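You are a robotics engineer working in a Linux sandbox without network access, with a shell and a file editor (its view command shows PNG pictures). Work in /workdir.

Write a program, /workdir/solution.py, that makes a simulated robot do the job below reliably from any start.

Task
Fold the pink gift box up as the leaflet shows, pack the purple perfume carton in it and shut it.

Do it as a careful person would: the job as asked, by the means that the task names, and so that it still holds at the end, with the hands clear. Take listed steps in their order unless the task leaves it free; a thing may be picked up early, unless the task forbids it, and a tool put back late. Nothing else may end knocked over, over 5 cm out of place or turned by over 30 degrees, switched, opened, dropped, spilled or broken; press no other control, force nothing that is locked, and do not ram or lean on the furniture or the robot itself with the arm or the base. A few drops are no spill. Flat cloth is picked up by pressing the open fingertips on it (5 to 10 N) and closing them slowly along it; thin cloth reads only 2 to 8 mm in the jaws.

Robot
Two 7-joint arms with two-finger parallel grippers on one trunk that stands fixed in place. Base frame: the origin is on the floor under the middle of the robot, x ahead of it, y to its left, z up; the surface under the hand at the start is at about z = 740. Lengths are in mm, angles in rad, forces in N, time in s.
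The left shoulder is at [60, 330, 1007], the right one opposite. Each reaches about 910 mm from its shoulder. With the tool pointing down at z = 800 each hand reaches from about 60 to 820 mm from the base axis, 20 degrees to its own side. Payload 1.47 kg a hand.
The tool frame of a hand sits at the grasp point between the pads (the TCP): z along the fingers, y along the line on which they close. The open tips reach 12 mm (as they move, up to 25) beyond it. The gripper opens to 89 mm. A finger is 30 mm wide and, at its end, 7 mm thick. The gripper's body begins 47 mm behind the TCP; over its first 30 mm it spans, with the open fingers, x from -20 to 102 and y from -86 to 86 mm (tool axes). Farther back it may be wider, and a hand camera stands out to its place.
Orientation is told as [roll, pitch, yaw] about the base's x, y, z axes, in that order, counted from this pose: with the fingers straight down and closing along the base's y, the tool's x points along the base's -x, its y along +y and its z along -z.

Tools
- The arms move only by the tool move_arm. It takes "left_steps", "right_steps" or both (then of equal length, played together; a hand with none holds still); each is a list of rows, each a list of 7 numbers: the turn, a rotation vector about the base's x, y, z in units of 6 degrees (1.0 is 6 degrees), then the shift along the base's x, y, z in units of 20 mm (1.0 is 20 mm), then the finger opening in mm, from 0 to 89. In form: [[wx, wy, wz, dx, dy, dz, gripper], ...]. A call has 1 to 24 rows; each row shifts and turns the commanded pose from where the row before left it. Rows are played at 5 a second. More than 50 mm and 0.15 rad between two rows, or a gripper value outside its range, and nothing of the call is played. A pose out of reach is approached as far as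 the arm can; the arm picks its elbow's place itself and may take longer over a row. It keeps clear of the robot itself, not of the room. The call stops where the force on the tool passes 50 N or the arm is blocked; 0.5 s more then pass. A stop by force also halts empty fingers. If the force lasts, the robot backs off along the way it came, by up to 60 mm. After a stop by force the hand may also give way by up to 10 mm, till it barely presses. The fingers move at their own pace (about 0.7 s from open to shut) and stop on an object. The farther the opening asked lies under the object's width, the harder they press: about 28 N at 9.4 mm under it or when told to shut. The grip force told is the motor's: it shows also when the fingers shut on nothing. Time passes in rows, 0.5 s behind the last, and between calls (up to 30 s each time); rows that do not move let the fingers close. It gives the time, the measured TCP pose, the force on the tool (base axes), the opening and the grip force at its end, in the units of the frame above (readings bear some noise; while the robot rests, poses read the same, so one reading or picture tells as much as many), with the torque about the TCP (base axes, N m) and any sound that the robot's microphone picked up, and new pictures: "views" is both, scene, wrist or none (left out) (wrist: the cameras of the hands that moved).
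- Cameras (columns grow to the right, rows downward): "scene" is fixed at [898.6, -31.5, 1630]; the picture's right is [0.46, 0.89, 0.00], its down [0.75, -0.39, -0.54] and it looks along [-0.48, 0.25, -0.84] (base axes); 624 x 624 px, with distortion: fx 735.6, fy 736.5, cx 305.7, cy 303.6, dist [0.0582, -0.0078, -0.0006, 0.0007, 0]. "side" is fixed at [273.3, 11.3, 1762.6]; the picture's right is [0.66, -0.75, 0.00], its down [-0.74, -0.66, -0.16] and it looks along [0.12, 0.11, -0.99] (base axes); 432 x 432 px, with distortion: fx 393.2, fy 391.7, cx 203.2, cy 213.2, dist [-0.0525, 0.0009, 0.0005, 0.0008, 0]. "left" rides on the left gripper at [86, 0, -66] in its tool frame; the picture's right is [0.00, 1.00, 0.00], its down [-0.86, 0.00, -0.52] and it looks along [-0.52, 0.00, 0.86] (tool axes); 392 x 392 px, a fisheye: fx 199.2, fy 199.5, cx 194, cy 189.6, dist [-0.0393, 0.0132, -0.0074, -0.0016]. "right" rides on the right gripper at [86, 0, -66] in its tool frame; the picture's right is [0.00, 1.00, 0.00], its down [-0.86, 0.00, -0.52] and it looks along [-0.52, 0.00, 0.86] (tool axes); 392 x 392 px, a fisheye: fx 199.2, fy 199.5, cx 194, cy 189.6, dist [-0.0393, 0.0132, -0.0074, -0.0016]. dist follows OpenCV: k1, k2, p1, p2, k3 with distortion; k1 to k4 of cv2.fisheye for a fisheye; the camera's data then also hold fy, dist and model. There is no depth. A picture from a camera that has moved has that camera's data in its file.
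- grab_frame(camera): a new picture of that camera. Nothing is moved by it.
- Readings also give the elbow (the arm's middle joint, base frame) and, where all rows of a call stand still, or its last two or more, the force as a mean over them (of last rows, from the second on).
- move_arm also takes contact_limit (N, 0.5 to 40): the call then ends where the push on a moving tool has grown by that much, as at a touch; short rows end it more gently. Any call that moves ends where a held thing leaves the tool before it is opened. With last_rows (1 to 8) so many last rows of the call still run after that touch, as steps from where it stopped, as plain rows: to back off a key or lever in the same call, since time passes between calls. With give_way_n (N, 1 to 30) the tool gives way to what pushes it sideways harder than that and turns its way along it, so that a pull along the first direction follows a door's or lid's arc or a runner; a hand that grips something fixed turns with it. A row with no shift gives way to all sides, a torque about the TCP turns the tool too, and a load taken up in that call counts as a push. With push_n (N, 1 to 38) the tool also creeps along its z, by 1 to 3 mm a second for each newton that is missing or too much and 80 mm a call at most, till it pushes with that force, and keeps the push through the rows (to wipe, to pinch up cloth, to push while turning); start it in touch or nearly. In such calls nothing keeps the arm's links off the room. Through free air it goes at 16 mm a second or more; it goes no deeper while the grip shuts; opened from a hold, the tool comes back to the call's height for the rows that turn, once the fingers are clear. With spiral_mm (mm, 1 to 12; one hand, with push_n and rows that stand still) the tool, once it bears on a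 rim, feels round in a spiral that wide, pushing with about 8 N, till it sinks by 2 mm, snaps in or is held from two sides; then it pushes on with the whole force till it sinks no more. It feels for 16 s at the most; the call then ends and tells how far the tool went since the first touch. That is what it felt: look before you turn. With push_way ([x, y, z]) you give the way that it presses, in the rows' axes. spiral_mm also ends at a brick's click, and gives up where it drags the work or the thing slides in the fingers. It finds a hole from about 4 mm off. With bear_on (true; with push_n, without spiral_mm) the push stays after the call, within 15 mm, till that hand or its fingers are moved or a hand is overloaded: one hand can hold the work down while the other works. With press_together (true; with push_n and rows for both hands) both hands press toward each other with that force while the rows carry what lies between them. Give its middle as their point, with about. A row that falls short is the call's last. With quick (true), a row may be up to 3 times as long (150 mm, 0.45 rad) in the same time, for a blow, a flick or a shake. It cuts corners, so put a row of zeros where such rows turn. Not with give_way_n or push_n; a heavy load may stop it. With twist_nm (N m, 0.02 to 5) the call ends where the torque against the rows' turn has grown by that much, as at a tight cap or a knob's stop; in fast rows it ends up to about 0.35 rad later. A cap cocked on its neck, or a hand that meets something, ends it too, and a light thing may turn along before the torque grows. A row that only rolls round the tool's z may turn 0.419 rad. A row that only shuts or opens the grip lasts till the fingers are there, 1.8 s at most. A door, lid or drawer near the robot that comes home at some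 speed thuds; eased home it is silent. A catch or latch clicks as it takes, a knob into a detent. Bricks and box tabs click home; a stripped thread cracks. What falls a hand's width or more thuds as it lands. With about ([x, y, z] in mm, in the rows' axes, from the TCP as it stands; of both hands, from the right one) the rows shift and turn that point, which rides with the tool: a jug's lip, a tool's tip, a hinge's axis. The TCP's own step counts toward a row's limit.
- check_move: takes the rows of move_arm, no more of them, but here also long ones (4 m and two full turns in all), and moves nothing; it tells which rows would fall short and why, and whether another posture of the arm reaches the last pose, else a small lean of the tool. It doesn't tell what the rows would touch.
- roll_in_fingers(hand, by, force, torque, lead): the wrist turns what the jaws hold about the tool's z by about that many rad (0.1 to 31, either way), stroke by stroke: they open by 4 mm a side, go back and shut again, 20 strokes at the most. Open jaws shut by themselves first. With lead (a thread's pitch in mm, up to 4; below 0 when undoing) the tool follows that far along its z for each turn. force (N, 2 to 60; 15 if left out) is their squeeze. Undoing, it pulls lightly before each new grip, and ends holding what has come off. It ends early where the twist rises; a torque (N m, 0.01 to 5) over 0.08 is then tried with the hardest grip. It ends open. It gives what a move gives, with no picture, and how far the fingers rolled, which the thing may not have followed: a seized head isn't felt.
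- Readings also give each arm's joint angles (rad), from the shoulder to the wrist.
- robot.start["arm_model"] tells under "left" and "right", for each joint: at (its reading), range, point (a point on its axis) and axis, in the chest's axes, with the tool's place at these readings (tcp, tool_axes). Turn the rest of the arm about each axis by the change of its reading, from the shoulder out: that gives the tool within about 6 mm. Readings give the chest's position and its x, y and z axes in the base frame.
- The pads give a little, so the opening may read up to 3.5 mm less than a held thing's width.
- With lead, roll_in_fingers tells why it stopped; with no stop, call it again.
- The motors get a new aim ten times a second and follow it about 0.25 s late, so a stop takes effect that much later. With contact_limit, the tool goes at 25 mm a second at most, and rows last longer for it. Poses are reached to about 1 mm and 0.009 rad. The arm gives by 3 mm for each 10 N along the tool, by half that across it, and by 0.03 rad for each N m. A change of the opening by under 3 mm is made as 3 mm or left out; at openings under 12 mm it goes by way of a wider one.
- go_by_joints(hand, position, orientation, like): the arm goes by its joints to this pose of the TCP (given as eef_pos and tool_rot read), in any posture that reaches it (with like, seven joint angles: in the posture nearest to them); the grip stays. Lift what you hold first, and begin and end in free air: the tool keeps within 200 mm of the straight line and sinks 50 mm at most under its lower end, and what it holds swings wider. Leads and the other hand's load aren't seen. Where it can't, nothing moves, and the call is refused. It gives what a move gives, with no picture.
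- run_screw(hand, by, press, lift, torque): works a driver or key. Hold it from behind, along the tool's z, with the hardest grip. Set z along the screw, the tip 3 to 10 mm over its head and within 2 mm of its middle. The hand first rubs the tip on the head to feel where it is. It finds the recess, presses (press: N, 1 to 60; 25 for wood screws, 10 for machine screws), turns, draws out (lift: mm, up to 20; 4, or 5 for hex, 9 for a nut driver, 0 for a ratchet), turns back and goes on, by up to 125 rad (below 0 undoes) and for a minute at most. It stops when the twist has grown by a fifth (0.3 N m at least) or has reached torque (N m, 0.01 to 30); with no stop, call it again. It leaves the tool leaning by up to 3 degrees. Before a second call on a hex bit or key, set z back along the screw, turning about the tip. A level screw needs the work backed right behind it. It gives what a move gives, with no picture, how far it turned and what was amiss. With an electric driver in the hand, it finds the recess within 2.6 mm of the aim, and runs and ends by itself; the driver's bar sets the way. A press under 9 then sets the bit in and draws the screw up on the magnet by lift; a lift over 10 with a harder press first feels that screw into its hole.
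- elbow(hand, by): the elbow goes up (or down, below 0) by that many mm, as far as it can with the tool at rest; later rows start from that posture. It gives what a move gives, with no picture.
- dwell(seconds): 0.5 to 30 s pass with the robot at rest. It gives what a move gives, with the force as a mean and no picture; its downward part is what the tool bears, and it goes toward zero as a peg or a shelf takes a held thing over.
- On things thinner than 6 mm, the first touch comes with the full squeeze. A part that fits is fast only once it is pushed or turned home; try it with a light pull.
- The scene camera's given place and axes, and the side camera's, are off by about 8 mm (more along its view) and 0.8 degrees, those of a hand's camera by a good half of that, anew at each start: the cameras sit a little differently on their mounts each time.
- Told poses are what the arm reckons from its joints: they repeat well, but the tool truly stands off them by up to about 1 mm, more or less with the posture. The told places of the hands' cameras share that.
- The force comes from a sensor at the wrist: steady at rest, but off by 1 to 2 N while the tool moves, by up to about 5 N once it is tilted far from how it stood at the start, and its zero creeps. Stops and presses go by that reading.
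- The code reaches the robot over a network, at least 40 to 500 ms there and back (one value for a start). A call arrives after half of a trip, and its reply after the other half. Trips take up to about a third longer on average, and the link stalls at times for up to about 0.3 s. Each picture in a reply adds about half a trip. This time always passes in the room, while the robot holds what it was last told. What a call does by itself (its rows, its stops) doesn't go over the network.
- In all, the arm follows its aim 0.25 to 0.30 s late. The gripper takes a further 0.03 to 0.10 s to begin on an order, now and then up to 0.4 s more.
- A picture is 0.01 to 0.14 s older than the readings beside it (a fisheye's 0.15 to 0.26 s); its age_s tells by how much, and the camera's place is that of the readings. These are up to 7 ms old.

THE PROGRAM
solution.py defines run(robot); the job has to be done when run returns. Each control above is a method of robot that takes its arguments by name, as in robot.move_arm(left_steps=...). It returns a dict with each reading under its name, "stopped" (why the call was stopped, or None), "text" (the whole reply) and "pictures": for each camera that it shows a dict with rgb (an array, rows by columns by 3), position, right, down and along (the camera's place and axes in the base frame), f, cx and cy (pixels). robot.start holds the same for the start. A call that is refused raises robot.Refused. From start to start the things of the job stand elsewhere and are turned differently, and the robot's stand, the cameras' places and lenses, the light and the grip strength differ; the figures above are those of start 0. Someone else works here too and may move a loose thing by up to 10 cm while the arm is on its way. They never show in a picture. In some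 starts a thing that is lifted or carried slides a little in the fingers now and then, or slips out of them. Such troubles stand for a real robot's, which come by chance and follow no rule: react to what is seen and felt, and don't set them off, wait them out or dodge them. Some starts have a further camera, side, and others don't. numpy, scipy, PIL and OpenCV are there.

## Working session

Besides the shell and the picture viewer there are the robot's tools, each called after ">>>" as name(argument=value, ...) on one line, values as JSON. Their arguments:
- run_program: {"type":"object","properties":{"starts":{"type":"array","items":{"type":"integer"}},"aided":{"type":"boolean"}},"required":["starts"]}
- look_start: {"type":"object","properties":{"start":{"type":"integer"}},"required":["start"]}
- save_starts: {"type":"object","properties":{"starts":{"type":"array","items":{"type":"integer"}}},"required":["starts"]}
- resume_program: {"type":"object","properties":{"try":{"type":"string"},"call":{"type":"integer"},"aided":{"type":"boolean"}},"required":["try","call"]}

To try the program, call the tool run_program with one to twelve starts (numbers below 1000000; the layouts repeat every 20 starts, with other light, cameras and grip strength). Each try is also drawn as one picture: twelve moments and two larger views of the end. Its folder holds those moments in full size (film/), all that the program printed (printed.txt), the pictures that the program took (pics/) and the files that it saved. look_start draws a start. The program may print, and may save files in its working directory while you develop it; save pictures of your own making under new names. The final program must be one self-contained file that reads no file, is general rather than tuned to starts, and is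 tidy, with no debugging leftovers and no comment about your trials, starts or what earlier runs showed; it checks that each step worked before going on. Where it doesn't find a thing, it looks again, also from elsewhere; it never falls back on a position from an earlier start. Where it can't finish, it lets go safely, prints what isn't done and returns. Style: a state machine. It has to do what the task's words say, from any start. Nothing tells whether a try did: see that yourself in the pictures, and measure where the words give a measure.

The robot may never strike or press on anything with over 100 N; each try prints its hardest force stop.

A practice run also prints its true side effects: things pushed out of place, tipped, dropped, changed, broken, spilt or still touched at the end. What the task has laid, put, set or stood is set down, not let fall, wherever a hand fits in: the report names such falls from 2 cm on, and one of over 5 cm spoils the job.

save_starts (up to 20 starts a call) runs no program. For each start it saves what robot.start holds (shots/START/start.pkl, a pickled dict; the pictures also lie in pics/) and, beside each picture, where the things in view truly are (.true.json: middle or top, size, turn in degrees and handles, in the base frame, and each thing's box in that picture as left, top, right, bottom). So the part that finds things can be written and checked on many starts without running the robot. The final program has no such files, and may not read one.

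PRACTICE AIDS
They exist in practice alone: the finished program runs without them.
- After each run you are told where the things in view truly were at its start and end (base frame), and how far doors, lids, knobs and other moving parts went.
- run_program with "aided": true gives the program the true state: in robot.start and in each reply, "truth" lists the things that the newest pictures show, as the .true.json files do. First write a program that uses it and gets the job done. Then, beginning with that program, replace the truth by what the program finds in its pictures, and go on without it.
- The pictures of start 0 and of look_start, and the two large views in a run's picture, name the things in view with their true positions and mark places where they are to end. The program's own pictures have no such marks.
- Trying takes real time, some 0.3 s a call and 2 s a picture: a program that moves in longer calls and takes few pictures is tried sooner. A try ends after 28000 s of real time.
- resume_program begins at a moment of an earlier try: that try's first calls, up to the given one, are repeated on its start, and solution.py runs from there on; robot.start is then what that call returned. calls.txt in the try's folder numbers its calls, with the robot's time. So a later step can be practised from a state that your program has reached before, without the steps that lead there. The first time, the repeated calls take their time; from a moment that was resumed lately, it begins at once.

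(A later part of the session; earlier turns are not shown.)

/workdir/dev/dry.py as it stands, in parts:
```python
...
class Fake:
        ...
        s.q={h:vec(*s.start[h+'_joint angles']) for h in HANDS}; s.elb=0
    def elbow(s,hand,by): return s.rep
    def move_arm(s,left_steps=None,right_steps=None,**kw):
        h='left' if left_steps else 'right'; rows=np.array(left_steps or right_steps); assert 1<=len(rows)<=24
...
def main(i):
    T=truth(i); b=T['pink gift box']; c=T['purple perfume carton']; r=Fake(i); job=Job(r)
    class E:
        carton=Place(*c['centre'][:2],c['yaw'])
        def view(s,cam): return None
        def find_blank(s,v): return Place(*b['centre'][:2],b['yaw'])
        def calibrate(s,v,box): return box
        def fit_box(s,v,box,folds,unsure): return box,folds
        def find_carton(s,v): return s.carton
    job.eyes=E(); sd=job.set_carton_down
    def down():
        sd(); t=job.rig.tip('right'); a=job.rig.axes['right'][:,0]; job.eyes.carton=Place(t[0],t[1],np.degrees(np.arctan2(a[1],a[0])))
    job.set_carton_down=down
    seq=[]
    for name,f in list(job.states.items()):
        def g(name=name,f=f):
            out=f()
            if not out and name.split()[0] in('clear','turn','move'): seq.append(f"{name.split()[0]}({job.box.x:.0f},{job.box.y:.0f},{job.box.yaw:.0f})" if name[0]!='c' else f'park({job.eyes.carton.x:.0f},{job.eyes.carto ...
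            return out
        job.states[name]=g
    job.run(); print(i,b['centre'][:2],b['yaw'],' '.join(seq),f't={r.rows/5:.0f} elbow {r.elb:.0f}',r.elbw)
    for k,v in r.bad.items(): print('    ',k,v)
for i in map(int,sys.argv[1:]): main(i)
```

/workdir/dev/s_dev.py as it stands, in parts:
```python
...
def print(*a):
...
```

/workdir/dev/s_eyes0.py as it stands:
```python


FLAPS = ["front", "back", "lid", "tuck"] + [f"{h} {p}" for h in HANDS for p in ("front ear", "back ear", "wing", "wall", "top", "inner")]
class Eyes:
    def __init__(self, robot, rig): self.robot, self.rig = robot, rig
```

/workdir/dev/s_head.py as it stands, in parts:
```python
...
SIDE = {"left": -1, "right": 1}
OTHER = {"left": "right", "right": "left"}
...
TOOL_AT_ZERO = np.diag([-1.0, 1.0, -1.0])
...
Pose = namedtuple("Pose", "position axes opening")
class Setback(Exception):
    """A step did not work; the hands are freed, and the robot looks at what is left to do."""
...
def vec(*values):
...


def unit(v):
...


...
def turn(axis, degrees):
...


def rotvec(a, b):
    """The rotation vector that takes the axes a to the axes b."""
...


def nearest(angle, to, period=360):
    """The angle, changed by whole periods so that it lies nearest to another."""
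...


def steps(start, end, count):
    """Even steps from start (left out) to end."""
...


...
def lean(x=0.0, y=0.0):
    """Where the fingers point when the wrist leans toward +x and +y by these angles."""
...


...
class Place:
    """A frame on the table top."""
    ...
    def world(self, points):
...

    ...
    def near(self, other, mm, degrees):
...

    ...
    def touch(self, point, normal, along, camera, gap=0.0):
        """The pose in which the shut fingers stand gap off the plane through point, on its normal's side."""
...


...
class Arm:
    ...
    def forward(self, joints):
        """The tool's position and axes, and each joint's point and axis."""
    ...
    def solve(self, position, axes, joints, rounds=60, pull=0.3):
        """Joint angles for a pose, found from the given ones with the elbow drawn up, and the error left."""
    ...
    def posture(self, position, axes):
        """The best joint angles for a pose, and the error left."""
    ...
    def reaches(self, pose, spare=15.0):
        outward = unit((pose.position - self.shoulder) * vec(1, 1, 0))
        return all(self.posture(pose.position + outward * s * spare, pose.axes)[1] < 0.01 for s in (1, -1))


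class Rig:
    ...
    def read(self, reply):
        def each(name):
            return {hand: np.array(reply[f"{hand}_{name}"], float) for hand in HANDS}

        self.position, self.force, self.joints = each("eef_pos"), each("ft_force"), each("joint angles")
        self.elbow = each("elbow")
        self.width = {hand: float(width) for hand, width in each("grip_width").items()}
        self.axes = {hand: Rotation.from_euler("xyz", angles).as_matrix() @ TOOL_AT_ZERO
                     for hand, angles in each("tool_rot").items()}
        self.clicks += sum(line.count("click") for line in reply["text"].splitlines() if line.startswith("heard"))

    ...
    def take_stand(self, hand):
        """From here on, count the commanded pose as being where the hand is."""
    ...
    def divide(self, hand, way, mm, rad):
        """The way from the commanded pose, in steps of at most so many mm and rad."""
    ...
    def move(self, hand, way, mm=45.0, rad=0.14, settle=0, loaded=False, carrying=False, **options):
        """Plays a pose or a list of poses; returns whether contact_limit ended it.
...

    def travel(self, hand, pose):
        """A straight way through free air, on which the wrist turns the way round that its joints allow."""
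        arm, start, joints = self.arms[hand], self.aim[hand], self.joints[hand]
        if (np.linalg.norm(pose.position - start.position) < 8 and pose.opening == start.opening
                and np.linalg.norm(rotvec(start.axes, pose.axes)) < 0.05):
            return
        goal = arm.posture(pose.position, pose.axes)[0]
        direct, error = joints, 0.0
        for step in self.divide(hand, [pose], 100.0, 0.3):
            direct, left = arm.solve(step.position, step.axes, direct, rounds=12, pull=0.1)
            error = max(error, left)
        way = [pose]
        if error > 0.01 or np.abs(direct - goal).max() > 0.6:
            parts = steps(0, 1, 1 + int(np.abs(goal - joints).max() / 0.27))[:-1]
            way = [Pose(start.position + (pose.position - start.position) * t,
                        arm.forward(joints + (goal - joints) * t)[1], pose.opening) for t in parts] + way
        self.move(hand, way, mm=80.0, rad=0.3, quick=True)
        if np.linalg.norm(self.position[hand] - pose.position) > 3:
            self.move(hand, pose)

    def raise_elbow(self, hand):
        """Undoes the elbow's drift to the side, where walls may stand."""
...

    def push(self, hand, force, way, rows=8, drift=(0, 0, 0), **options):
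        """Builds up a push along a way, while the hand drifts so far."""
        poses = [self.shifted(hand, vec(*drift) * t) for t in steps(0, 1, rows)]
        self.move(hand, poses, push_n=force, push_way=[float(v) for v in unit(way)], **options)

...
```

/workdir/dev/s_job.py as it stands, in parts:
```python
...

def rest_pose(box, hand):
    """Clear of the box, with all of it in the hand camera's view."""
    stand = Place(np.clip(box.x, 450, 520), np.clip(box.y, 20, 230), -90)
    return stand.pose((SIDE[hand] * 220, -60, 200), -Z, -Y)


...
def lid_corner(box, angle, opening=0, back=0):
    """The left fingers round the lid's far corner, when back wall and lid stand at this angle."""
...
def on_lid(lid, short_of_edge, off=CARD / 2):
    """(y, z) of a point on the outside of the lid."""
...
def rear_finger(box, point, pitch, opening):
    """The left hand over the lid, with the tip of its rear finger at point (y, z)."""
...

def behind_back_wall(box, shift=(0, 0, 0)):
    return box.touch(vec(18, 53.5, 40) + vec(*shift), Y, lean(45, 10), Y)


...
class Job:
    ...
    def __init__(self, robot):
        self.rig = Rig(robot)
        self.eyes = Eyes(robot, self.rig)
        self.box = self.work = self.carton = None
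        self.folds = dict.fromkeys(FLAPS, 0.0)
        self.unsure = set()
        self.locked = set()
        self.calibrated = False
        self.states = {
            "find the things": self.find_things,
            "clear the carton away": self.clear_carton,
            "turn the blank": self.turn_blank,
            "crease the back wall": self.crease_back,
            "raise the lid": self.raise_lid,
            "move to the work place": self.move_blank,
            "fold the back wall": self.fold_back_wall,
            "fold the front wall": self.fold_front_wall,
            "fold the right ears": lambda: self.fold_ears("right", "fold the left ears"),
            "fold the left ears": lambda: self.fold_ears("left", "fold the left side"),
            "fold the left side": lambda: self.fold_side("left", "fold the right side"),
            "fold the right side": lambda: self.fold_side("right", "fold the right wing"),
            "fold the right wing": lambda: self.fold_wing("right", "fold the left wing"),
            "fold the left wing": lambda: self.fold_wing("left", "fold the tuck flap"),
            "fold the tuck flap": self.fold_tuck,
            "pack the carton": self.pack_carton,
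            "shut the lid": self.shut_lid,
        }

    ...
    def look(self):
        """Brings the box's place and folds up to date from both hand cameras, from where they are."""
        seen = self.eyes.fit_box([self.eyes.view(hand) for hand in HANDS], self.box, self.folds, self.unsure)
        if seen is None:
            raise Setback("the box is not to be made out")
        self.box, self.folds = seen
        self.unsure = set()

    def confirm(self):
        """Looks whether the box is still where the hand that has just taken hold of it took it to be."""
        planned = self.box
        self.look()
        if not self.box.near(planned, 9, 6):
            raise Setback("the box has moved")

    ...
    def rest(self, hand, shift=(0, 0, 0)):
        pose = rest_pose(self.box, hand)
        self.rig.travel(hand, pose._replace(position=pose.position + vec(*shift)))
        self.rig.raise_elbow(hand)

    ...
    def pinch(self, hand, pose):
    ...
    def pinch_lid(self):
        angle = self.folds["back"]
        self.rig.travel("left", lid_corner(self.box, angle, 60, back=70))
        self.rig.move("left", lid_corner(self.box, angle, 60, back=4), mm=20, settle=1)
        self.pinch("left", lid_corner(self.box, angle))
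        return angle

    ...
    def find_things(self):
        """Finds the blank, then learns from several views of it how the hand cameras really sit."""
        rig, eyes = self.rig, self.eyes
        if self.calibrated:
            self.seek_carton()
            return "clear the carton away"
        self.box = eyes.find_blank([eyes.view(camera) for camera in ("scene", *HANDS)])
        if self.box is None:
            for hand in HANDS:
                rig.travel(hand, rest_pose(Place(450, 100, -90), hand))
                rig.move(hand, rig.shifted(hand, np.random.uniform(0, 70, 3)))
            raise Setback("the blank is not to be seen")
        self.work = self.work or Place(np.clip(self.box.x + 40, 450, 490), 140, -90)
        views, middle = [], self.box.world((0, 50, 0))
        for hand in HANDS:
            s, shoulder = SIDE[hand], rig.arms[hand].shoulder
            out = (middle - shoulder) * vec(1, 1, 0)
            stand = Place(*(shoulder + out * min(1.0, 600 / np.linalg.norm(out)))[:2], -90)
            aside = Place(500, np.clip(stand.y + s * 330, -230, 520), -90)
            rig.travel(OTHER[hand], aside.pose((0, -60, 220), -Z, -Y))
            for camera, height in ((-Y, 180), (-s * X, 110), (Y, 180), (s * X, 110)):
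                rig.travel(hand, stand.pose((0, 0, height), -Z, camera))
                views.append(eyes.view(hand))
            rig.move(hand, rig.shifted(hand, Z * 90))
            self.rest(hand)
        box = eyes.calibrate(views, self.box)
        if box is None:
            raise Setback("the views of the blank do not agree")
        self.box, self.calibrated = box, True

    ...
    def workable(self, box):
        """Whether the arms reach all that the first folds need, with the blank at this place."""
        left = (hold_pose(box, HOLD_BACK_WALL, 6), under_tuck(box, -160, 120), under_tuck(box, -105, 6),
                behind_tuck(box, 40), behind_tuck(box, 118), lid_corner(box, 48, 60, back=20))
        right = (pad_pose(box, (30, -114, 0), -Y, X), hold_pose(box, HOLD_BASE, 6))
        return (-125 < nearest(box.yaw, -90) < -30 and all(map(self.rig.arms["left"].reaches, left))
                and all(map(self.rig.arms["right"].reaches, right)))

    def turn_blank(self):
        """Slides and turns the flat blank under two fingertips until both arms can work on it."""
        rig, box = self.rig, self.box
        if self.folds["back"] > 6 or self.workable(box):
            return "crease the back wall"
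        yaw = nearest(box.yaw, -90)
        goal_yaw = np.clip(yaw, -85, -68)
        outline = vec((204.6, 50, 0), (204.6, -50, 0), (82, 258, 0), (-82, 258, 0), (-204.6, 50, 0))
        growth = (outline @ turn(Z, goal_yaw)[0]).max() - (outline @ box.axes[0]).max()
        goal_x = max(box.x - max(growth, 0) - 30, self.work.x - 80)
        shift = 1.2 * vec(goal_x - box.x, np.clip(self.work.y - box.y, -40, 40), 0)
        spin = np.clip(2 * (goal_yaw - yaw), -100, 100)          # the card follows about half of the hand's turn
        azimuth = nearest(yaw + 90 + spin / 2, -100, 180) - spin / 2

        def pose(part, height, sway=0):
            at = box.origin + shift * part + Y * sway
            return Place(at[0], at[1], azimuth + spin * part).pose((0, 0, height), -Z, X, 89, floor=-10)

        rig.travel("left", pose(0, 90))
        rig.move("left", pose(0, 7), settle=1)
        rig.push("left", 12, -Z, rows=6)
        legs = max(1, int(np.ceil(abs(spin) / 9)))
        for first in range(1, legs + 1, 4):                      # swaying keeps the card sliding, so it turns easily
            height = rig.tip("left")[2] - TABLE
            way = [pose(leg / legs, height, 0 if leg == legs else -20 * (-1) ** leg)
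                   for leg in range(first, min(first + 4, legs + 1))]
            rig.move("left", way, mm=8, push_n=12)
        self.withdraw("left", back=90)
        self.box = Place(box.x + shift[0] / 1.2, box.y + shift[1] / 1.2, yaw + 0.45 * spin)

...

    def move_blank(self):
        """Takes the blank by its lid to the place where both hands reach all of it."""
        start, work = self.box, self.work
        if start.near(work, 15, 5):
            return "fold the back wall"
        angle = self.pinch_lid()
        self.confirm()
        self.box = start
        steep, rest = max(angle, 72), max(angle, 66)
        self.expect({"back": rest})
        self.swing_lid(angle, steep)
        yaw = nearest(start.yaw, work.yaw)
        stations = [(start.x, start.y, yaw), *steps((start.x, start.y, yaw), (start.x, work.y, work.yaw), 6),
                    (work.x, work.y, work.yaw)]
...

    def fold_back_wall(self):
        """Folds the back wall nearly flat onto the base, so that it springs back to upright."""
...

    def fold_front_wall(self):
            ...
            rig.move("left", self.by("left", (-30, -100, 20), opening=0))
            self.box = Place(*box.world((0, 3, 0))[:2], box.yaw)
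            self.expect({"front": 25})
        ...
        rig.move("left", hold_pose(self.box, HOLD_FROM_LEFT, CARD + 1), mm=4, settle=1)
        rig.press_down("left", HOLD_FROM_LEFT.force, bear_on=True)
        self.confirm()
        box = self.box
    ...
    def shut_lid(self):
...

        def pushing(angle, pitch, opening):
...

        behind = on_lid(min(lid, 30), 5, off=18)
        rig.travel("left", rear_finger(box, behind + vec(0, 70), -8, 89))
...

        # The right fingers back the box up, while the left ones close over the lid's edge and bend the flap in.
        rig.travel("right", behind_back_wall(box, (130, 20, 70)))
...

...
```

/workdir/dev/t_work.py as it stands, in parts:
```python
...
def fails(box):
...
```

View /workdir/shots/15/pics/000_scene.png

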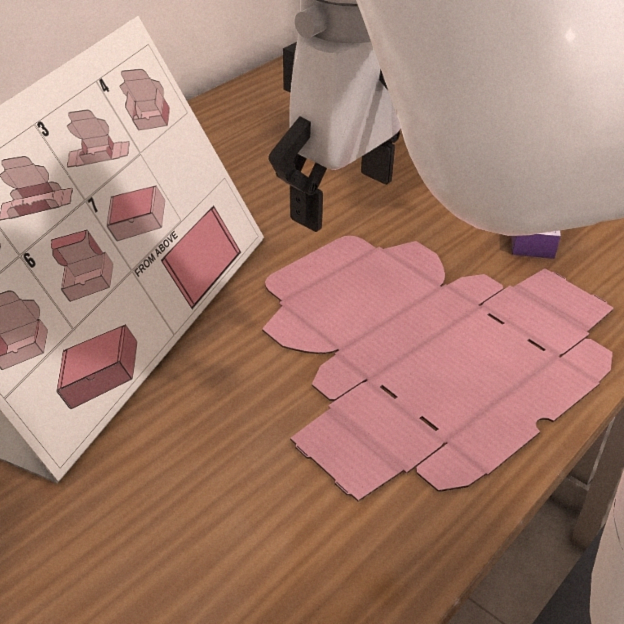

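```bash
cd /workdir && python3 - <<'E'
import re
p='dev/s_head.py'; s=open(p).read()
a=s.index("    def travel(self, hand, pose):"); b=s.index("    def push(self, hand")
s=s[:a]+'''    def glide(self, hand, pose, goal):
        """A straight way through free air, on which the wrist turns so as to end at the joint angles goal."""
        arm, start, joints = self.arms[hand], self.aim[hand], self.joints[hand]
        direct, error = joints, 0.0
        for step in self.divide(hand, [pose], 100.0, 0.3):
            direct, left = arm.solve(step.position, step.axes, direct, rounds=12, pull=0.1)
            error = max(error, left)
        way = [pose]
        if error > 0.01 or np.abs(direct - goal).max() > 0.6:
            parts = steps(0, 1, 1 + int(np.abs(goal - joints).max() / 0.27))[:-1]
            way = [Pose(start.position + (pose.position - start.position) * t,
                        arm.forward(joints + (goal - joints) * t)[1], pose.opening) for t in parts] + way
        self.move(hand, way, mm=80.0, rad=0.3, quick=True)
        if np.linalg.norm(self.position[hand] - pose.position) > 3:
            self.move(hand, pose)

    def roll(self, hand, axes, joints):
        """Turns the tool where it stands. Done by the joints, this keeps the elbow from swinging out."""
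        pose = self.aim[hand]._replace(axes=axes)
        goal = self.arms[hand].solve(pose.position, axes, joints)[0]
        angles = Rotation.from_matrix(axes @ TOOL_AT_ZERO).as_euler("xyz")
        try:
            reply = self.robot.go_by_joints(hand=hand, position=pose.position.tolist(), orientation=angles.tolist(),
                                            like=goal.tolist())
        except self.robot.Refused:
            return self.glide(hand, pose, goal)
        self.read(reply)
        self.take_stand(hand)
        if reply["stopped"]:
            raise Setback(f"the {hand} arm was {reply['stopped']}")

    def travel(self, hand, pose, roll_last=False):
        """Goes through free air; a long roll of the wrist is made on its own, before or after the way."""
        arm, start = self.arms[hand], self.aim[hand]
        if (np.linalg.norm(pose.position - start.position) < 8 and pose.opening == start.opening
                and np.linalg.norm(rotvec(start.axes, pose.axes)) < 0.05):
            return
        goal = arm.posture(pose.position, pose.axes)[0]
        roll = np.eye(7)[6] * (goal[6] - self.joints[hand][6])
        if abs(roll[6]) < 0.7:
            roll[6] = 0
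        spin = turn(arm.tool.T @ arm.shafts[6], np.degrees(roll[6]))
        if roll_last:
            self.glide(hand, pose._replace(axes=pose.axes @ spin.T), goal - roll)
            if np.abs(goal - self.joints[hand]).max() > 0.3:
                self.roll(hand, pose.axes, goal)
        else:
            if roll.any():
                self.roll(hand, start.axes @ spin, self.joints[hand] + roll)
            self.glide(hand, pose, goal)

'''+s[b:]
s=s.replace('''        self.elbow = each("elbow")\n''','''        self.elbow = each("elbow")\n''')
open(p,'w').write(s)

p='dev/s_job.py'; s=open(p).read()
s=s.replace('''    stand = Place(np.clip(box.x, 450, 520), np.clip(box.y, 20, 230), -90)
    return stand.pose((SIDE[hand] * 220, -60, 200), -Z, -Y)''','''    stand = Place(WORK.x, np.clip(box.y, 20, 230), -90)
    return stand.pose((SIDE[hand] * 190, -45, 225), lean(x=SIDE[hand] * 15), X * SIDE[hand])''')
s=s.replace('''def rest_pose(box, hand):''','''WORK = Place(490, 140, -90)     # where both hands reach all sides of the box


def rest_pose(box, hand):''')
s=s.replace("self.box = self.work = self.carton = None","self.box = self.carton = None")
s=s.replace("        self.work = self.work or Place(np.clip(self.box.x + 40, 450, 490), 140, -90)\n","")
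s=s.replace("start, work = self.box, self.work","start = self.box").replace("self.work.x - 80","WORK.x - 90").replace("self.work","WORK")
a=s.index("    def move_blank"); b=s.index("    def fold_back_wall")
s=s[:a]+re.sub(r"\bwork\b(?! place)","WORK",s[a:b])+s[b:]
s=s.replace('''        self.rig.travel(hand, pose._replace(position=pose.position + vec(*shift)))
        self.rig.raise_elbow(hand)''','''        self.rig.travel(hand, pose._replace(position=pose.position + vec(*shift)), roll_last=True)''')
s=s.replace('''        self.box, self.folds = seen
        self.unsure = set()

    def confirm(self):''','''        self.box, self.folds = seen

    def confirm(self, mm=9):''')
s=s.replace("self.box.near(planned, 9, 6)","self.box.near(planned, mm, 6)")
s=s.replace('''                self.look()
                return True''','''                self.look()
                self.unsure = set()
                return True''')
s=s.replace('''        angle = self.pinch_lid()
        self.confirm()
        self.box = start
''','''        angle = self.pinch_lid()
''').replace('''        angle = self.pinch_lid()
        self.confirm()
        self.box = box
''','''        angle = self.pinch_lid()
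''').replace('''            angle = self.pinch_lid()
            self.confirm()
            self.box = box
''','''            angle = self.pinch_lid()
''')
s=s.replace('''        angle = self.folds["back"]
        self.rig.travel("left", lid_corner(self.box, angle, 60, back=70))
        self.rig.move("left", lid_corner(self.box, angle, 60, back=4), mm=20, settle=1)
        self.pinch("left", lid_corner(self.box, angle))
        return angle''','''        """Takes the lid by its corner with the left hand; returns the angle at which the back wall stood."""
        box, angle = self.box, self.folds["back"]
        self.rig.travel("left", lid_corner(box, angle, 60, back=70))
        self.rig.move("left", lid_corner(box, angle, 60, back=4), mm=20, settle=1)
        self.pinch("left", lid_corner(box, angle))
        self.confirm(16)
        self.box = box
        return angle''')
s=s.replace("box.world((0, 3, 0))","box.world((0, 8, 0))")
s=s.replace('''HOLD_FROM_LEFT.force, bear_on=True)
        self.confirm()''','''HOLD_FROM_LEFT.force, bear_on=True)
        self.confirm(16)''')
s=s.replace('''            aside = Place(500, np.clip(stand.y + s * 330, -230, 520), -90)
            rig.travel(OTHER[hand], aside.pose((0, -60, 220), -Z, -Y))''','''            aside = Place(500, np.clip(stand.y + s * -330, -230, 520), -90)
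            rig.travel(OTHER[hand], aside.pose((0, 0, 220), -Z, -s * X), roll_last=True)''') if False else s
s=s.replace('''rig.travel(OTHER[hand], aside.pose((0, -60, 220), -Z, -Y))''','''rig.travel(OTHER[hand], aside.pose((0, 0, 220), -Z, Y), roll_last=True)''')
s=s.replace('''                rig.travel(hand, stand.pose((0, 0, height), -Z, camera))''','''                rig.travel(hand, stand.pose((0, 0, height), -Z, camera), roll_last=True)''')
s=s.replace('''def behind_back_wall(box, shift=(0, 0, 0)):
    return box.touch(vec(18, 53.5, 40) + vec(*shift), Y, lean(45, 10), Y)
''','''def before_front_wall(box, shift=(0, 0, 0)):
    return box.touch(vec(42, -56, 42) + vec(*shift), -Y, lean(55, -8), -Y)


def behind_back_wall(box, shift=(0, 0, 0)):
    return box.touch(vec(18, 53.5, 40) + vec(*shift), Y, lean(45, 10), Y)
''')
a=s.index("        behind = on_lid(min(lid, 30), 5, off=18)"); b=s.index("        # The right fingers back the box up")
s=s[:a]+'''        def push_lid(start, end):
            rig.move("left", [pushing(angle, np.interp(angle, (20, 57), (-8, -17)), 89)
                              for angle in steps(start, end, 1 + int((end - start) / 5))], settle=1)

        # While the lid stands steeply, a push on it would slide the box; the right fingers stop that.
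        steep = lid < 25
        if steep:
            rig.travel("right", before_front_wall(box, (130, -25, 70)))
            rig.move("right", before_front_wall(box, (0, -14, 0)), mm=25)
            rig.move("right", before_front_wall(box), mm=4, settle=1)
        behind = on_lid(min(lid, 30), 5, off=18)
        rig.travel("left", rear_finger(box, behind + vec(0, 70), -8, 89))
        rig.move("left", rear_finger(box, behind, -8, 89), mm=20, settle=1)
        push_lid(min(lid, 30), 38)
        if steep:
            rig.move("right", [before_front_wall(box, (0, -14, 0)), before_front_wall(box, (150, -14, 110))])
        push_lid(38, 66)

'''+s[b:]
open(p,'w').write(s)
p='dev/dry.py'; s=open(p).read()
s=s.replace("    def elbow(s,hand,by): return s.rep\n",'''    def go_by_joints(s,hand,position,orientation,like):
        h=hand; s.p[h]=vec(*position); s.R[h]=Rotation.from_euler('xyz',orientation).as_matrix()@TOOL_AT_ZERO; s.q[h]=vec(*like); s.rows+=15
        s.rep={**s.rep,h+'_eef_pos':s.p[h],h+'_tool_rot':orientation,h+'_joint angles':s.q[h],'stopped':None}; return s.rep
''')
s=s.replace("for k,v in r.bad.items(): print('    ',k,v)","for k,v in r.bad.items():\n        if v[0]>0.12: print('    ',k,float(v[0]),v[1])")
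open(p,'w').write(s)
E
grep -n "aside = Place(500" dev/s_job.py; (python3 dev/dry.py 0 1 > /tmp/d1.txt 2>&1 & python3 dev/dry.py 15 12 > /tmp/d2.txt 2>&1; wait); cat /tmp/d1.txt /tmp/d2.txt | cut -c1-150
```

```text
430:            aside = Place(500, np.clip(stand.y + s * 330, -230, 520), -90)
Traceback (most recent call last):
  File "/workdir/dev/dry.py", line 64, in <module>
    for i in map(int,sys.argv[1:]): main(i)
                                    ~~~~^^^
  File "/workdir/dev/dry.py", line 61, in main
    job.run(); print(i,b['centre'][:2],b['yaw'],' '.join(seq),f't={r.rows/5:.0f} elbow {r.elb:.0f}',r.elbw)
    ~~~~~~~^^
  File "<string>", line 544, in run
  File "/workdir/dev/dry.py", line 57, in g
    out=f()
  File "<string>", line 812, in turn_blank
NameError: name 'WORKable' is not defined
Traceback (most recent call last):
  File "/workdir/dev/dry.py", line 64, in <module>
    for i in map(int,sys.argv[1:]): main(i)
                                    ~~~~^^^
  File "/workdir/dev/dry.py", line 61, in main
    job.run(); print(i,b['centre'][:2],b['yaw'],' '.join(seq),f't={r.rows/5:.0f} elbow {r.elb:.0f}',r.elbw)
    ~~~~~~~^^
  File "<string>", line 544, in run
  File "/workdir/dev/dry.py", line 57, in g
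    out=f()
  File "<string>", line 812, in turn_blank
NameError: name 'WORKable' is not defined
```

```bash
cd /workdir && sed -i 's/WORKable/self.workable/' dev/s_job.py; (python3 dev/dry.py 0 1 > /tmp/d1.txt 2>&1 & python3 dev/dry.py 15 12 > /tmp/d2.txt 2>&1; wait); cat /tmp/d1.txt /tmp/d2.txt | cut -c1-150; grep -n "WORK" dev/s_job.py | cut -c1-140
```

```text
Done: the box is folded up, packed and shut.
0 [391.0, 222.0] -70.0 park(378,-266) move(490,140,-90) t=666 elbow -366 ['g', 'clear_carton']
     l:g/fold_ears/hold 0.14 (5, 13, 11, 132, 22, 32, 173)
     l:g/fold_side/roll_in 0.26 (64, 22, -49, 131, 27, 37, 173)
Done: the box is folded up, packed and shut.
1 [429.0, 80.0] 27.0 park(372,-239) turn(400,120,-18) turn(400,140,-63) move(490,140,-90) t=719 elbow -357 ['g', 'clear_carton']
     l:g/turn_blank/withdraw 0.16 (5, -6, 23, 142, 3, 43, -173)
     l:g/fold_ears/hold 0.14 (5, 13, 11, 132, 22, 32, 173)
     l:g/fold_side/roll_in 0.26 (64, 22, -49, 131, 27, 37, 173)
Done: the box is folded up, packed and shut.
15 [364.0, -49.0] -97.0 move(490,140,-90) t=655 elbow -534 ['take_stock', 'rest']
     r:g/raise_lid/hold 0.14 (87, -18, -3, 179, 68, -35, 100)
     l:g/fold_ears/hold 0.14 (5, 13, 11, 132, 22, 32, 173)
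     l:g/fold_side/roll_in 0.26 (64, 22, -49, 131, 27, 37, 173)
Done: the box is folded up, packed and shut.
12 [496.0, 246.0] -108.0 park(490,-263) turn(466,206,-87) move(490,140,-90) t=685 elbow -331 ['g', 'fold_side']
     l:g/turn_blank/withdraw 0.14 (102, 62, -97, 130, 64, 77, 173)
     l:g/fold_ears/hold 0.14 (5, 13, 11, 132, 22, 32, 173)
     l:g/fold_side/roll_in 0.26 (64, 22, -49, 131, 27, 37, 173)
5:WORK = Place(490, 140, -90)     # where both hands reach all sides of the box
10:    stand = Place(WORK.x, np.clip(box.y, 20, 230), -90)
447:        if carton.y + spread < WORK.y - 330:
451:        aside = Place(min(place.x, WORK.x), min(WORK.y - 345, blank_side - 15) - spread, place.yaw)
473:        goal_x = max(box.x - max(growth, 0) - 30, WORK.x - 90)
474:        shift = 1.2 * vec(goal_x - box.x, np.clip(WORK.y - box.y, -40, 40), 0)
528:        if start.near(WORK, 15, 5):
534:        yaw = nearest(start.yaw, WORK.yaw)
535:        stations = [(start.x, start.y, yaw), *steps((start.x, start.y, yaw), (start.x, WORK.y, WORK.yaw), 6),
536:                    (WORK.x, WORK.y, WORK.yaw)]
538:        self.box = WORK
539:        self.rig.move("left", way + [lid_corner(WORK, steep)], mm=12, rad=0.06, carrying=True)
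551:        if not self.box.near(WORK, 30, 10):
573:        if not self.box.near(WORK, 35, 12):
```

```bash
cd /workdir && python3 - <<'E'
p='dev/s_head.py'; s=open(p).read()
s=s.replace('''        outward = unit((pose.position - self.shoulder) * vec(1, 1, 0))
        return all(self.posture(pose.position + outward * s * spare, pose.axes)[1] < 0.01 for s in (1, -1))''','''        """Whether a pose is in reach with something to spare, and without the arm being folded up tightly."""
        outward = unit((pose.position - self.shoulder) * vec(1, 1, 0))
        found = [self.posture(pose.position + outward * s * spare, pose.axes) for s in (1, -1)]
        return all(error < 0.01 and joints[3] < np.radians(166) for joints, error in found)''')
open(p,'w').write(s)
E
cat >> dev/t_work.py <<'E'
if len(sys.argv)>2:
    L=[(391,222,-70),(429,80,27),(455,133,-44),(475,142,-97),(444,110,-45),(432,45,-81),(421,216,-59),(462,150,-96),(437,188,-82),(402,72,-122),(386,130,-98),(413,-12,-79),(496,246,-108),(494,101,-73),(479,66,-34),(364,-49,-97),(376,27,-46),(527,14,-68),(392,183,-118),(479,153,-106)]
    print([(i,fails(Place(*l))) for i,l in enumerate(L)])
E
sed -i 's/back=70))/back=20))/' dev/t_work.py
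(python3 dev/t_work.py 140 > /tmp/a1 & python3 dev/t_work.py 20 x > /tmp/a2; wait); cat /tmp/a1 /tmp/a2
```

```text
y 140.0 yaw: [-120, -105, -90, -75, -60, -45, -30]
360 .      .      .      B      B      B      UubB  
390 UcC    .      .      B      B      B      UbB   
420 UucC   C      .      .      B      B      UB    
450 UucC   UcC    .      .      B      B      B     
480 UubcC  UucC   .      .      .      B      B     
510 UubcC  UucC   cC     .      .      .      B     
y 20.0 yaw: [-120, -105, -90, -75, -60, -45, -30]
360 cC     .      .      B      B      UB     UubBcC
390 UcC    .      .      .      B      UB     UubBcC
420 UucC   C      .      .      .      B      UB    
450 UubcC  cC     .      .      .      B      UB    
480 UubcC  UucC   .      .      .      B      UB    
510 UubcC  UubcC  cC     .      .      .      .     
[(0, ''), (1, 'hUubcC'), (2, 'B'), (3, 'cC'), (4, 'B'), (5, ''), (6, 'B'), (7, 'cC'), (8, ''), (9, 'UucC'), (10, ''), (11, ''), (12, 'UubcC'), (13, ''), (14, 'B'), (15, 'H'), (16, 'UB'), (17, ''), (18, 'UcC'), (19, 'UucC')]
```

```bash
cd /workdir && python3 - <<'E'
p='dev/s_head.py'; s=open(p).read()
s=s.replace('''        """Whether a pose is in reach with something to spare, and without the arm being folded up tightly."""
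        outward = unit((pose.position - self.shoulder) * vec(1, 1, 0))
        found = [self.posture(pose.position + outward * s * spare, pose.axes) for s in (1, -1)]
        return all(error < 0.01 and joints[3] < np.radians(166) for joints, error in found)''','''        outward = unit((pose.position - self.shoulder) * vec(1, 1, 0))
        return all(self.posture(pose.position + outward * s * spare, pose.axes)[1] < 0.01 for s in (1, -1))''')
open(p,'w').write(s)
p='dev/s_job.py'; s=open(p).read()
s=s.replace('''        return (-125 < nearest(box.yaw, -90) < -30 and all(''','''        cramped = np.linalg.norm((box.origin - self.rig.arms["right"].shoulder)[:2]) < 440
        return (-125 < nearest(box.yaw, -90) < -30 and not cramped and all(''')
open(p,'w').write(s)
E
dev/build s_eyes0.py
```

```text
(no output)
```

>>> run_program(starts=[15,7,18,14], aided=true)

```text
start 15: the program ran to its end; ended at 862 s after 492 calls; force stops 0; side effects: none; picture: runs/064_start15/film.png
truly, at the start (base frame, mm): pink gift box middle [364.0, -49.0, 741.0], turned -97.0 degrees; purple perfume carton middle [442.0, -322.0, 758.0], turned -57.0 degrees; pink gift box inside top [368.0, -49.0, 743.0], turned -97.0 degrees; pink gift box left back ear middle [457.0, 54.0, 741.0], turned to 0.0 degrees (shut 90.0, open 0.0); pink gift box left lid wing middle [536.0, 31.0, 741.0], turned to 0.0 degrees (shut 90.0, open 0.0); pink gift box left outer wall middle [379.0, 70.0, 741.0], turned to -0.0 degrees (shut 90.0, open 0.0); pink gift box left wall top middle [383.0, 100.0, 741.0], turned to 0.0 degrees (shut 90.0, open 0.0); pink gift box left inner wall middle [387.0, 129.0, 741.0], turned to 0.0 degrees (shut 90.0, open 0.0); pink gift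 box back wall middle [444.0, -59.0, 741.0], turned to -0.0 degrees (shut 90.0, open 0.0); pink gift box lid middle [522.0, -69.0, 741.0], turned to -0.0 degrees (shut 90.0, open 0.0); pink gift box left front ear middle [300.0, 74.0, 741.0], turned to -0.0 degrees (shut 90.0, open 0.0); pink gift box right inner wall middle [341.0, -227.0, 741.0], turned to 0.0 degrees (shut 90.0, open 0.0); pink gift box right back ear middle [428.0, -171.0, 741.0], turned to 0.0 degrees (shut 90.0, open 0.0); pink gift box tuck flap middle [597.0, -79.0, 741.0], turned to 0.0 degrees (shut 90.0, open 0.0); pink gift box right wall top middle [345.0, -198.0, 741.0], turned to 0.0 degrees (shut 90.0, open 0.0); pink gift box right lid wing middle [510.0, -170.0, 741.0], turned to 0.0 degrees (shut 90.0, open 0.0)
truly, at the end (base frame, mm): pink gift box middle [489.0, 139.0, 741.0], turned -89.0 degrees; purple perfume carton middle [483.0, 138.0, 761.0], turned -89.0 degrees; pink gift box inside top [493.0, 139.0, 743.0], turned -89.0 degrees; pink gift box left wall top middle [488.0, 229.0, 794.0], turned to 93.6 degrees (shut 90.0, open 0.0); pink gift box right wall top middle [490.0, 49.0, 794.0], turned to 92.6 degrees (shut 90.0, open 0.0); pink gift box right front ear middle [459.0, 48.0, 767.0], turned to 89.5 degrees (shut 90.0, open 0.0); pink gift box left front ear middle [457.0, 229.0, 767.0], turned to 89.5 degrees (shut 90.0, open 0.0); pink gift box right outer wall middle [490.0, 45.0, 768.0], turned to 89.5 degrees (shut 90.0, open 0.0); pink gift box left outer wall middle [488.0, 232.0, 768.0], turned to 89.5 degrees (shut 90.0, open 0.0); pink gift box left lid wing middle [489.0, 220.0, 773.0], turned to 91.0 degrees (shut 90.0, open 0.0); pink gift box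 right lid wing middle [491.0, 58.0, 773.0], turned to 93.3 degrees (shut 90.0, open 0.0); pink gift box right inner wall middle [490.0, 52.0, 768.0], turned to 86.6 degrees (shut 90.0, open 0.0); pink gift box left inner wall middle [488.0, 225.0, 768.0], turned to 85.7 degrees (shut 90.0, open 0.0); pink gift box left back ear middle [518.0, 229.0, 766.0], turned to 89.5 degrees (shut 90.0, open 0.0); pink gift box right back ear middle [520.0, 49.0, 766.0], turned to 89.5 degrees (shut 90.0, open 0.0); pink gift box lid middle [490.0, 139.0, 792.0], turned to 91.5 degrees (shut 90.0, open 0.0)
truly, parts that move: pink gift box left back ear turns from 90 (shut) to 0 (open) degrees: 0 at the start, -65.7 to 163.3 on the way, 89.5 at the end; pink gift box left lid wing turns from 90 (shut) to 0 (open) degrees: 0 at the start, -4.2 to 169.9 on the way, 91 at the end; pink gift box left outer wall turns from 90 (shut) to 0 (open) degrees: -0 at the start, -0 to 90.2 on the way, 89.5 at the end; pink gift box left wall top turns from 90 (shut) to 0 (open) degrees: 0 at the start, -0.4 to 95 on the way, 93.6 at the end; pink gift box left inner wall turns from 90 (shut) to 0 (open) degrees: 0 at the start, 0 to 103.1 on the way, 85.7 at the end; pink gift box back wall turns from 90 (shut) to 0 (open) degrees: -0 at the start, -0 to 159.8 on the way, 90.7 at the end; pink gift box lid turns from 90 (shut) to 0 (open) degrees: -0 at the start, -55.9 to 91.5 on the way, 91.5 at the end; pink gift box left front ear turns from 90 (shut) to 0 (open) degrees: -0 at the start, -78.9 to 164.8 on the way, 89.5 at the end

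start 7: the program ran to its end; ended at 1078 s after 512 calls; force stops 0; side effects: none; picture: runs/064_start7/film.png
truly, at the start (base frame, mm): pink gift box middle [462.0, 150.0, 741.0], turned -96.0 degrees; purple perfume carton middle [602.0, -80.0, 758.0], turned -132.0 degrees; pink gift box inside top [466.0, 149.0, 743.0], turned -96.0 degrees; pink gift box right inner wall middle [444.0, -28.0, 741.0], turned to 0.0 degrees (shut 90.0, open 0.0); pink gift box right wall top middle [447.0, 1.0, 741.0], turned to 0.0 degrees (shut 90.0, open 0.0); pink gift box right outer wall middle [450.0, 31.0, 741.0], turned to -0.0 degrees (shut 90.0, open 0.0); pink gift box right back ear middle [529.0, 29.0, 741.0], turned to 0.0 degrees (shut 90.0, open 0.0); pink gift box right front ear middle [372.0, 45.0, 741.0], turned to -0.0 degrees (shut 90.0, open 0.0); pink gift box right lid wing middle [611.0, 33.0, 741.0], turned to 0.0 degrees (shut 90.0, open 0.0); pink gift box left front ear middle [395.0, 271.0, 741.0], turned to -0.0 degrees (shut 90.0, open 0.0); pink gift box front wall middle [382.0, 158.0, 741.0], turned to -0.0 degrees (shut 90.0, open 0.0); pink gift box left outer wall middle [475.0, 269.0, 741.0], turned to -0.0 degrees (shut 90.0, open 0.0); pink gift box back wall middle [542.0, 142.0, 741.0], turned to -0.0 degrees (shut 90.0, open 0.0); pink gift box left wall top middle [478.0, 299.0, 741.0], turned to 0.0 degrees (shut 90.0, open 0.0); pink gift box left inner wall middle [481.0, 328.0, 741.0], turned to 0.0 degrees (shut 90.0, open 0.0); pink gift box left back ear middle [553.0, 255.0, 741.0], turned to 0.0 degrees (shut 90.0, open 0.0)
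truly, at the end (base frame, mm): pink gift box middle [494.0, 137.0, 741.0], turned -84.0 degrees; purple perfume carton middle [490.0, 135.0, 761.0], turned -84.0 degrees; pink gift box inside top [498.0, 137.0, 743.0], turned -84.0 degrees; pink gift box left wall top middle [485.0, 226.0, 794.0], turned to 93.5 degrees (shut 90.0, open 0.0); pink gift box right wall top middle [504.0, 47.0, 794.0], turned to 92.6 degrees (shut 90.0, open 0.0); pink gift box left outer wall middle [485.0, 230.0, 768.0], turned to 89.5 degrees (shut 90.0, open 0.0); pink gift box left lid wing middle [487.0, 218.0, 773.0], turned to 91.9 degrees (shut 90.0, open 0.0); pink gift box left front ear middle [455.0, 223.0, 767.0], turned to 89.5 degrees (shut 90.0, open 0.0); pink gift box left inner wall middle [486.0, 223.0, 768.0], turned to 85.7 degrees (shut 90.0, open 0.0); pink gift box right front ear middle [473.0, 44.0, 767.0], turned to 89.5 degrees (shut 90.0, open 0.0); pink gift box right outer wall middle [504.0, 44.0, 768.0], turned to 89.5 degrees (shut 90.0, open 0.0); pink gift box right lid wing middle [503.0, 56.0, 773.0], turned to 92.9 degrees (shut 90.0, open 0.0); pink gift box left back ear middle [515.0, 229.0, 766.0], turned to 89.5 degrees (shut 90.0, open 0.0); pink gift box right inner wall middle [503.0, 51.0, 768.0], turned to 86.7 degrees (shut 90.0, open 0.0); pink gift box right back ear middle [534.0, 50.0, 766.0], turned to 89.5 degrees (shut 90.0, open 0.0); pink gift box lid middle [496.0, 137.0, 793.0], turned to 91.5 degrees (shut 90.0, open 0.0)
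truly, parts that move: pink gift box right inner wall turns from 90 (shut) to 0 (open) degrees: 0 at the start, 0 to 108.9 on the way, 86.7 at the end; pink gift box right wall top turns from 90 (shut) to 0 (open) degrees: 0 at the start, -2.6 to 98.2 on the way, 92.6 at the end; pink gift box right outer wall turns from 90 (shut) to 0 (open) degrees: -0 at the start, -0 to 90.5 on the way, 89.5 at the end; pink gift box right back ear turns from 90 (shut) to 0 (open) degrees: 0 at the start, -66.7 to 161.8 on the way, 89.5 at the end; pink gift box right front ear turns from 90 (shut) to 0 (open) degrees: -0 at the start, -78.9 to 162.7 on the way, 89.5 at the end; pink gift box right lid wing turns from 90 (shut) to 0 (open) degrees: 0 at the start, 0 to 170.4 on the way, 92.9 at the end; pink gift box left front ear turns from 90 (shut) to 0 (open) degrees: -0 at the start, -78.9 to 164.7 on the way, 89.5 at the end; pink gift box front wall turns from 90 (shut) to 0 (open) degrees: -0 at the start, -3 to 161.7 on the way, 90 at the end

start 18: the program ran to its end; ended at 906 s after 514 calls; force stops 0; side effects: none; picture: runs/064_start18/film.png
truly, at the start (base frame, mm): pink gift box middle [392.0, 183.0, 741.0], turned -118.0 degrees; purple perfume carton middle [505.0, -245.0, 758.0], turned -57.0 degrees; pink gift box inside top [396.0, 181.0, 743.0], turned -118.0 degrees; pink gift box left outer wall middle [448.0, 289.0, 741.0], turned to -0.0 degrees (shut 90.0, open 0.0); pink gift box left wall top middle [462.0, 315.0, 741.0], turned to 0.0 degrees (shut 90.0, open 0.0); pink gift box left back ear middle [515.0, 246.0, 741.0], turned to 0.0 degrees (shut 90.0, open 0.0); pink gift box left inner wall middle [476.0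, 341.0, 741.0], turned to 0.0 degrees (shut 90.0, open 0.0); pink gift box left front ear middle [375.0, 320.0, 741.0], turned to -0.0 degrees (shut 90.0, open 0.0); pink gift box back wall middle [464.0, 145.0, 741.0], turned to -0.0 degrees (shut 90.0, open 0.0); pink gift box front wall middle [321.0, 220.0, 741.0], turned to 0.0 degrees (shut 90.0, open 0.0); pink gift box left lid wing middle [581.0, 197.0, 741.0], turned to 0.0 degrees (shut 90.0, open 0.0); pink gift box lid middle [533.0, 108.0, 741.0], turned to -0.0 degrees (shut 90.0, open 0.0); pink gift box right outer wall middle [336.0, 77.0, 741.0], turned to -0.0 degrees (shut 90.0, open 0.0); pink gift box right back ear middle [409.0, 45.0, 741.0], turned to 0.0 degrees (shut 90.0, open 0.0); pink gift box right front ear middle [269.0, 119.0, 741.0], turned to -0.0 degrees (shut 90.0, open 0.0); pink gift box tuck flap middle [600.0, 73.0, 741.0], turned to -0.0 degrees (shut 90.0, open 0.0)
truly, at the end (base frame, mm): pink gift box middle [502.0, 146.0, 741.0], turned -90.0 degrees; purple perfume carton middle [495.0, 147.0, 761.0], turned -90.0 degrees; pink gift box inside top [506.0, 146.0, 743.0], turned -90.0 degrees; pink gift box left wall top middle [502.0, 236.0, 794.0], turned to 93.6 degrees (shut 90.0, open 0.0); pink gift box right wall top middle [502.0, 56.0, 794.0], turned to 92.6 degrees (shut 90.0, open 0.0); pink gift box left front ear middle [471.0, 236.0, 767.0], turned to 89.5 degrees (shut 90.0, open 0.0); pink gift box left outer wall middle [502.0, 239.0, 768.0], turned to 89.5 degrees (shut 90.0, open 0.0); pink gift box right front ear middle [471.0, 56.0, 767.0], turned to 89.5 degrees (shut 90.0, open 0.0); pink gift box left lid wing middle [502.0, 228.0, 773.0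], turned to 89.9 degrees (shut 90.0, open 0.0); pink gift box right outer wall middle [502.0, 52.0, 768.0], turned to 89.5 degrees (shut 90.0, open 0.0); pink gift box left inner wall middle [502.0, 232.0, 768.0], turned to 85.6 degrees (shut 90.0, open 0.0); pink gift box right lid wing middle [502.0, 64.0, 773.0], turned to 90.9 degrees (shut 90.0, open 0.0); pink gift box right inner wall middle [502.0, 60.0, 768.0], turned to 86.6 degrees (shut 90.0, open 0.0); pink gift box left back ear middle [532.0, 236.0, 766.0], turned to 89.5 degrees (shut 90.0, open 0.0); pink gift box right back ear middle [532.0, 56.0, 766.0], turned to 89.5 degrees (shut 90.0, open 0.0); pink gift box lid middle [503.0, 146.0, 792.0], turned to 91.5 degrees (shut 90.0, open 0.0)
truly, parts that move: pink gift box left outer wall turns from 90 (shut) to 0 (open) degrees: -0 at the start, -0 to 90.3 on the way, 89.5 at the end; pink gift box left wall top turns from 90 (shut) to 0 (open) degrees: 0 at the start, -0.1 to 95 on the way, 93.6 at the end; pink gift box left back ear turns from 90 (shut) to 0 (open) degrees: 0 at the start, -49.4 to 162.2 on the way, 89.5 at the end; pink gift box left inner wall turns from 90 (shut) to 0 (open) degrees: 0 at the start, 0 to 108.3 on the way, 85.6 at the end; pink gift box left front ear turns from 90 (shut) to 0 (open) degrees: -0 at the start, -78.9 to 164.9 on the way, 89.5 at the end; pink gift box back wall turns from 90 (shut) to 0 (open) degrees: -0 at the start, -0 to 159.6 on the way, 90.8 at the end; pink gift box front wall turns from 90 (shut) to 0 (open) degrees: 0 at the start, 0 to 161.5 on the way, 89.7 at the end; pink gift box left lid wing turns from 90 (shut) to 0 (open) degrees: 0 at the start, -4.7 to 165.4 on the way, 89.9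 at the end

start 14: the program ran to its end; ended at 869 s after 502 calls; force stops 0; side effects: none; picture: runs/064_start14/film.png
truly, at the start (base frame, mm): pink gift box middle [479.0, 66.0, 741.0], turned -34.0 degrees; purple perfume carton middle [460.0, -214.0, 758.0], turned 6.0 degrees; pink gift box inside top [482.0, 70.0, 743.0], turned -34.0 degrees; pink gift box right front ear middle [528.0, -63.0, 741.0], turned to -0.0 degrees (shut 90.0, open 0.0); pink gift box front wall middle [434.0, 0.0, 741.0], turned to 0.0 degrees (shut 90.0, open 0.0); pink gift box left back ear middle [431.0, 196.0, 741.0], turned to 0.0 degrees (shut 90.0, open 0.0); pink gift box left wall top middle [356.0, 151.0, 741.0], turned to 0.0 degrees (shut 90.0, open 0.0); pink gift box left lid wing middle [487.0, 256.0, 741.0], turned to 0.0 degrees (shut 90.0, open 0.0); pink gift box left outer wall middle [380.0, 134.0, 741.0], turned to -0.0 degrees (shut 90.0, open 0.0); pink gift box left inner wall middle [332.0, 168.0, 741.0], turned to 0.0 degrees (shut 90.0, open 0.0); pink gift box right outer wall middle [578.0, -1.0, 741.0], turned to -0.0 degrees (shut 90.0, open 0.0); pink gift box right wall top middle [603.0, -18.0, 741.0], turned to 0.0 degrees (shut 90.0, open 0.0); pink gift box right inner wall middle [627.0, -35.0, 741.0], turned to 0.0 degrees (shut 90.0, open 0.0); pink gift box back wall middle [525.0, 133.0, 741.0], turned to -0.0 degrees (shut 90.0, open 0.0); pink gift box left front ear middle [341.0, 65.0, 741.0], turned to -0.0 degrees (shut 90.0, open 0.0); pink gift box lid middle [570.0, 198.0, 741.0], turned to -0.0 degrees (shut 90.0, open 0.0)
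truly, at the end (base frame, mm): pink gift box middle [490.0, 139.0, 741.0], turned -86.0 degrees; purple perfume carton middle [484.0, 138.0, 761.0], turned 94.0 degrees; pink gift box inside top [494.0, 139.0, 743.0], turned -86.0 degrees; pink gift box left wall top middle [484.0, 229.0, 794.0], turned to 93.5 degrees (shut 90.0, open 0.0); pink gift box right wall top middle [496.0, 49.0, 794.0], turned to 93.2 degrees (shut 90.0, open 0.0); pink gift box right front ear middle [465.0, 47.0, 767.0], turned to 89.5 degrees (shut 90.0, open 0.0); pink gift box left outer wall middle [483.0, 232.0, 768.0], turned to 89.5 degrees (shut 90.0, open 0.0); pink gift box left front ear middle [453.0, 227.0, 767.0], turned to 89.5 degrees (shut 90.0, open 0.0); pink gift box left lid wing middle [485.0, 221.0, 773.0], turned to 90.9 degrees (shut 90.0, open 0.0); pink gift box right outer wall middle [496.0, 46.0, 768.0], turned to 89.5 degrees (shut 90.0, open 0.0); pink gift box right lid wing middle [496.0, 57.0, 773.0], turned to 90.5 degrees (shut 90.0, open 0.0); pink gift box left inner wall middle [484.0, 225.0, 768.0], turned to 85.7 degrees (shut 90.0, open 0.0); pink gift box right inner wall middle [496.0, 53.0, 768.0], turned to 86.1 degrees (shut 90.0, open 0.0); pink gift box left back ear middle [514.0, 231.0, 766.0], turned to 89.5 degrees (shut 90.0, open 0.0); pink gift box right back ear middle [526.0, 51.0, 766.0], turned to 89.5 degrees (shut 90.0, open 0.0); pink gift box lid middle [490.0, 139.0, 792.0], turned to 91.5 degrees (shut 90.0, open 0.0)
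truly, parts that move: pink gift box right front ear turns from 90 (shut) to 0 (open) degrees: -0 at the start, -78.9 to 164.7 on the way, 89.5 at the end; pink gift box front wall turns from 90 (shut) to 0 (open) degrees: 0 at the start, 0 to 161.6 on the way, 89.3 at the end; pink gift box left back ear turns from 90 (shut) to 0 (open) degrees: 0 at the start, -68 to 163 on the way, 89.5 at the end; pink gift box left wall top turns from 90 (shut) to 0 (open) degrees: 0 at the start, -1.4 to 95 on the way, 93.5 at the end; pink gift box left lid wing turns from 90 (shut) to 0 (open) degrees: 0 at the start, -4.8 to 169.3 on the way, 90.9 at the end; pink gift box left outer wall turns from 90 (shut) to 0 (open) degrees: -0 at the start, -0 to 90.5 on the way, 89.5 at the end; pink gift box left inner wall turns from 90 (shut) to 0 (open) degrees: 0 at the start, 0 to 107.8 on the way, 85.7 at the end; pink gift box right outer wall turns from 90 (shut) to 0 (open) degrees: -0 at the start, -0.1 to 90.5 on the way, 89.5 at the end
```

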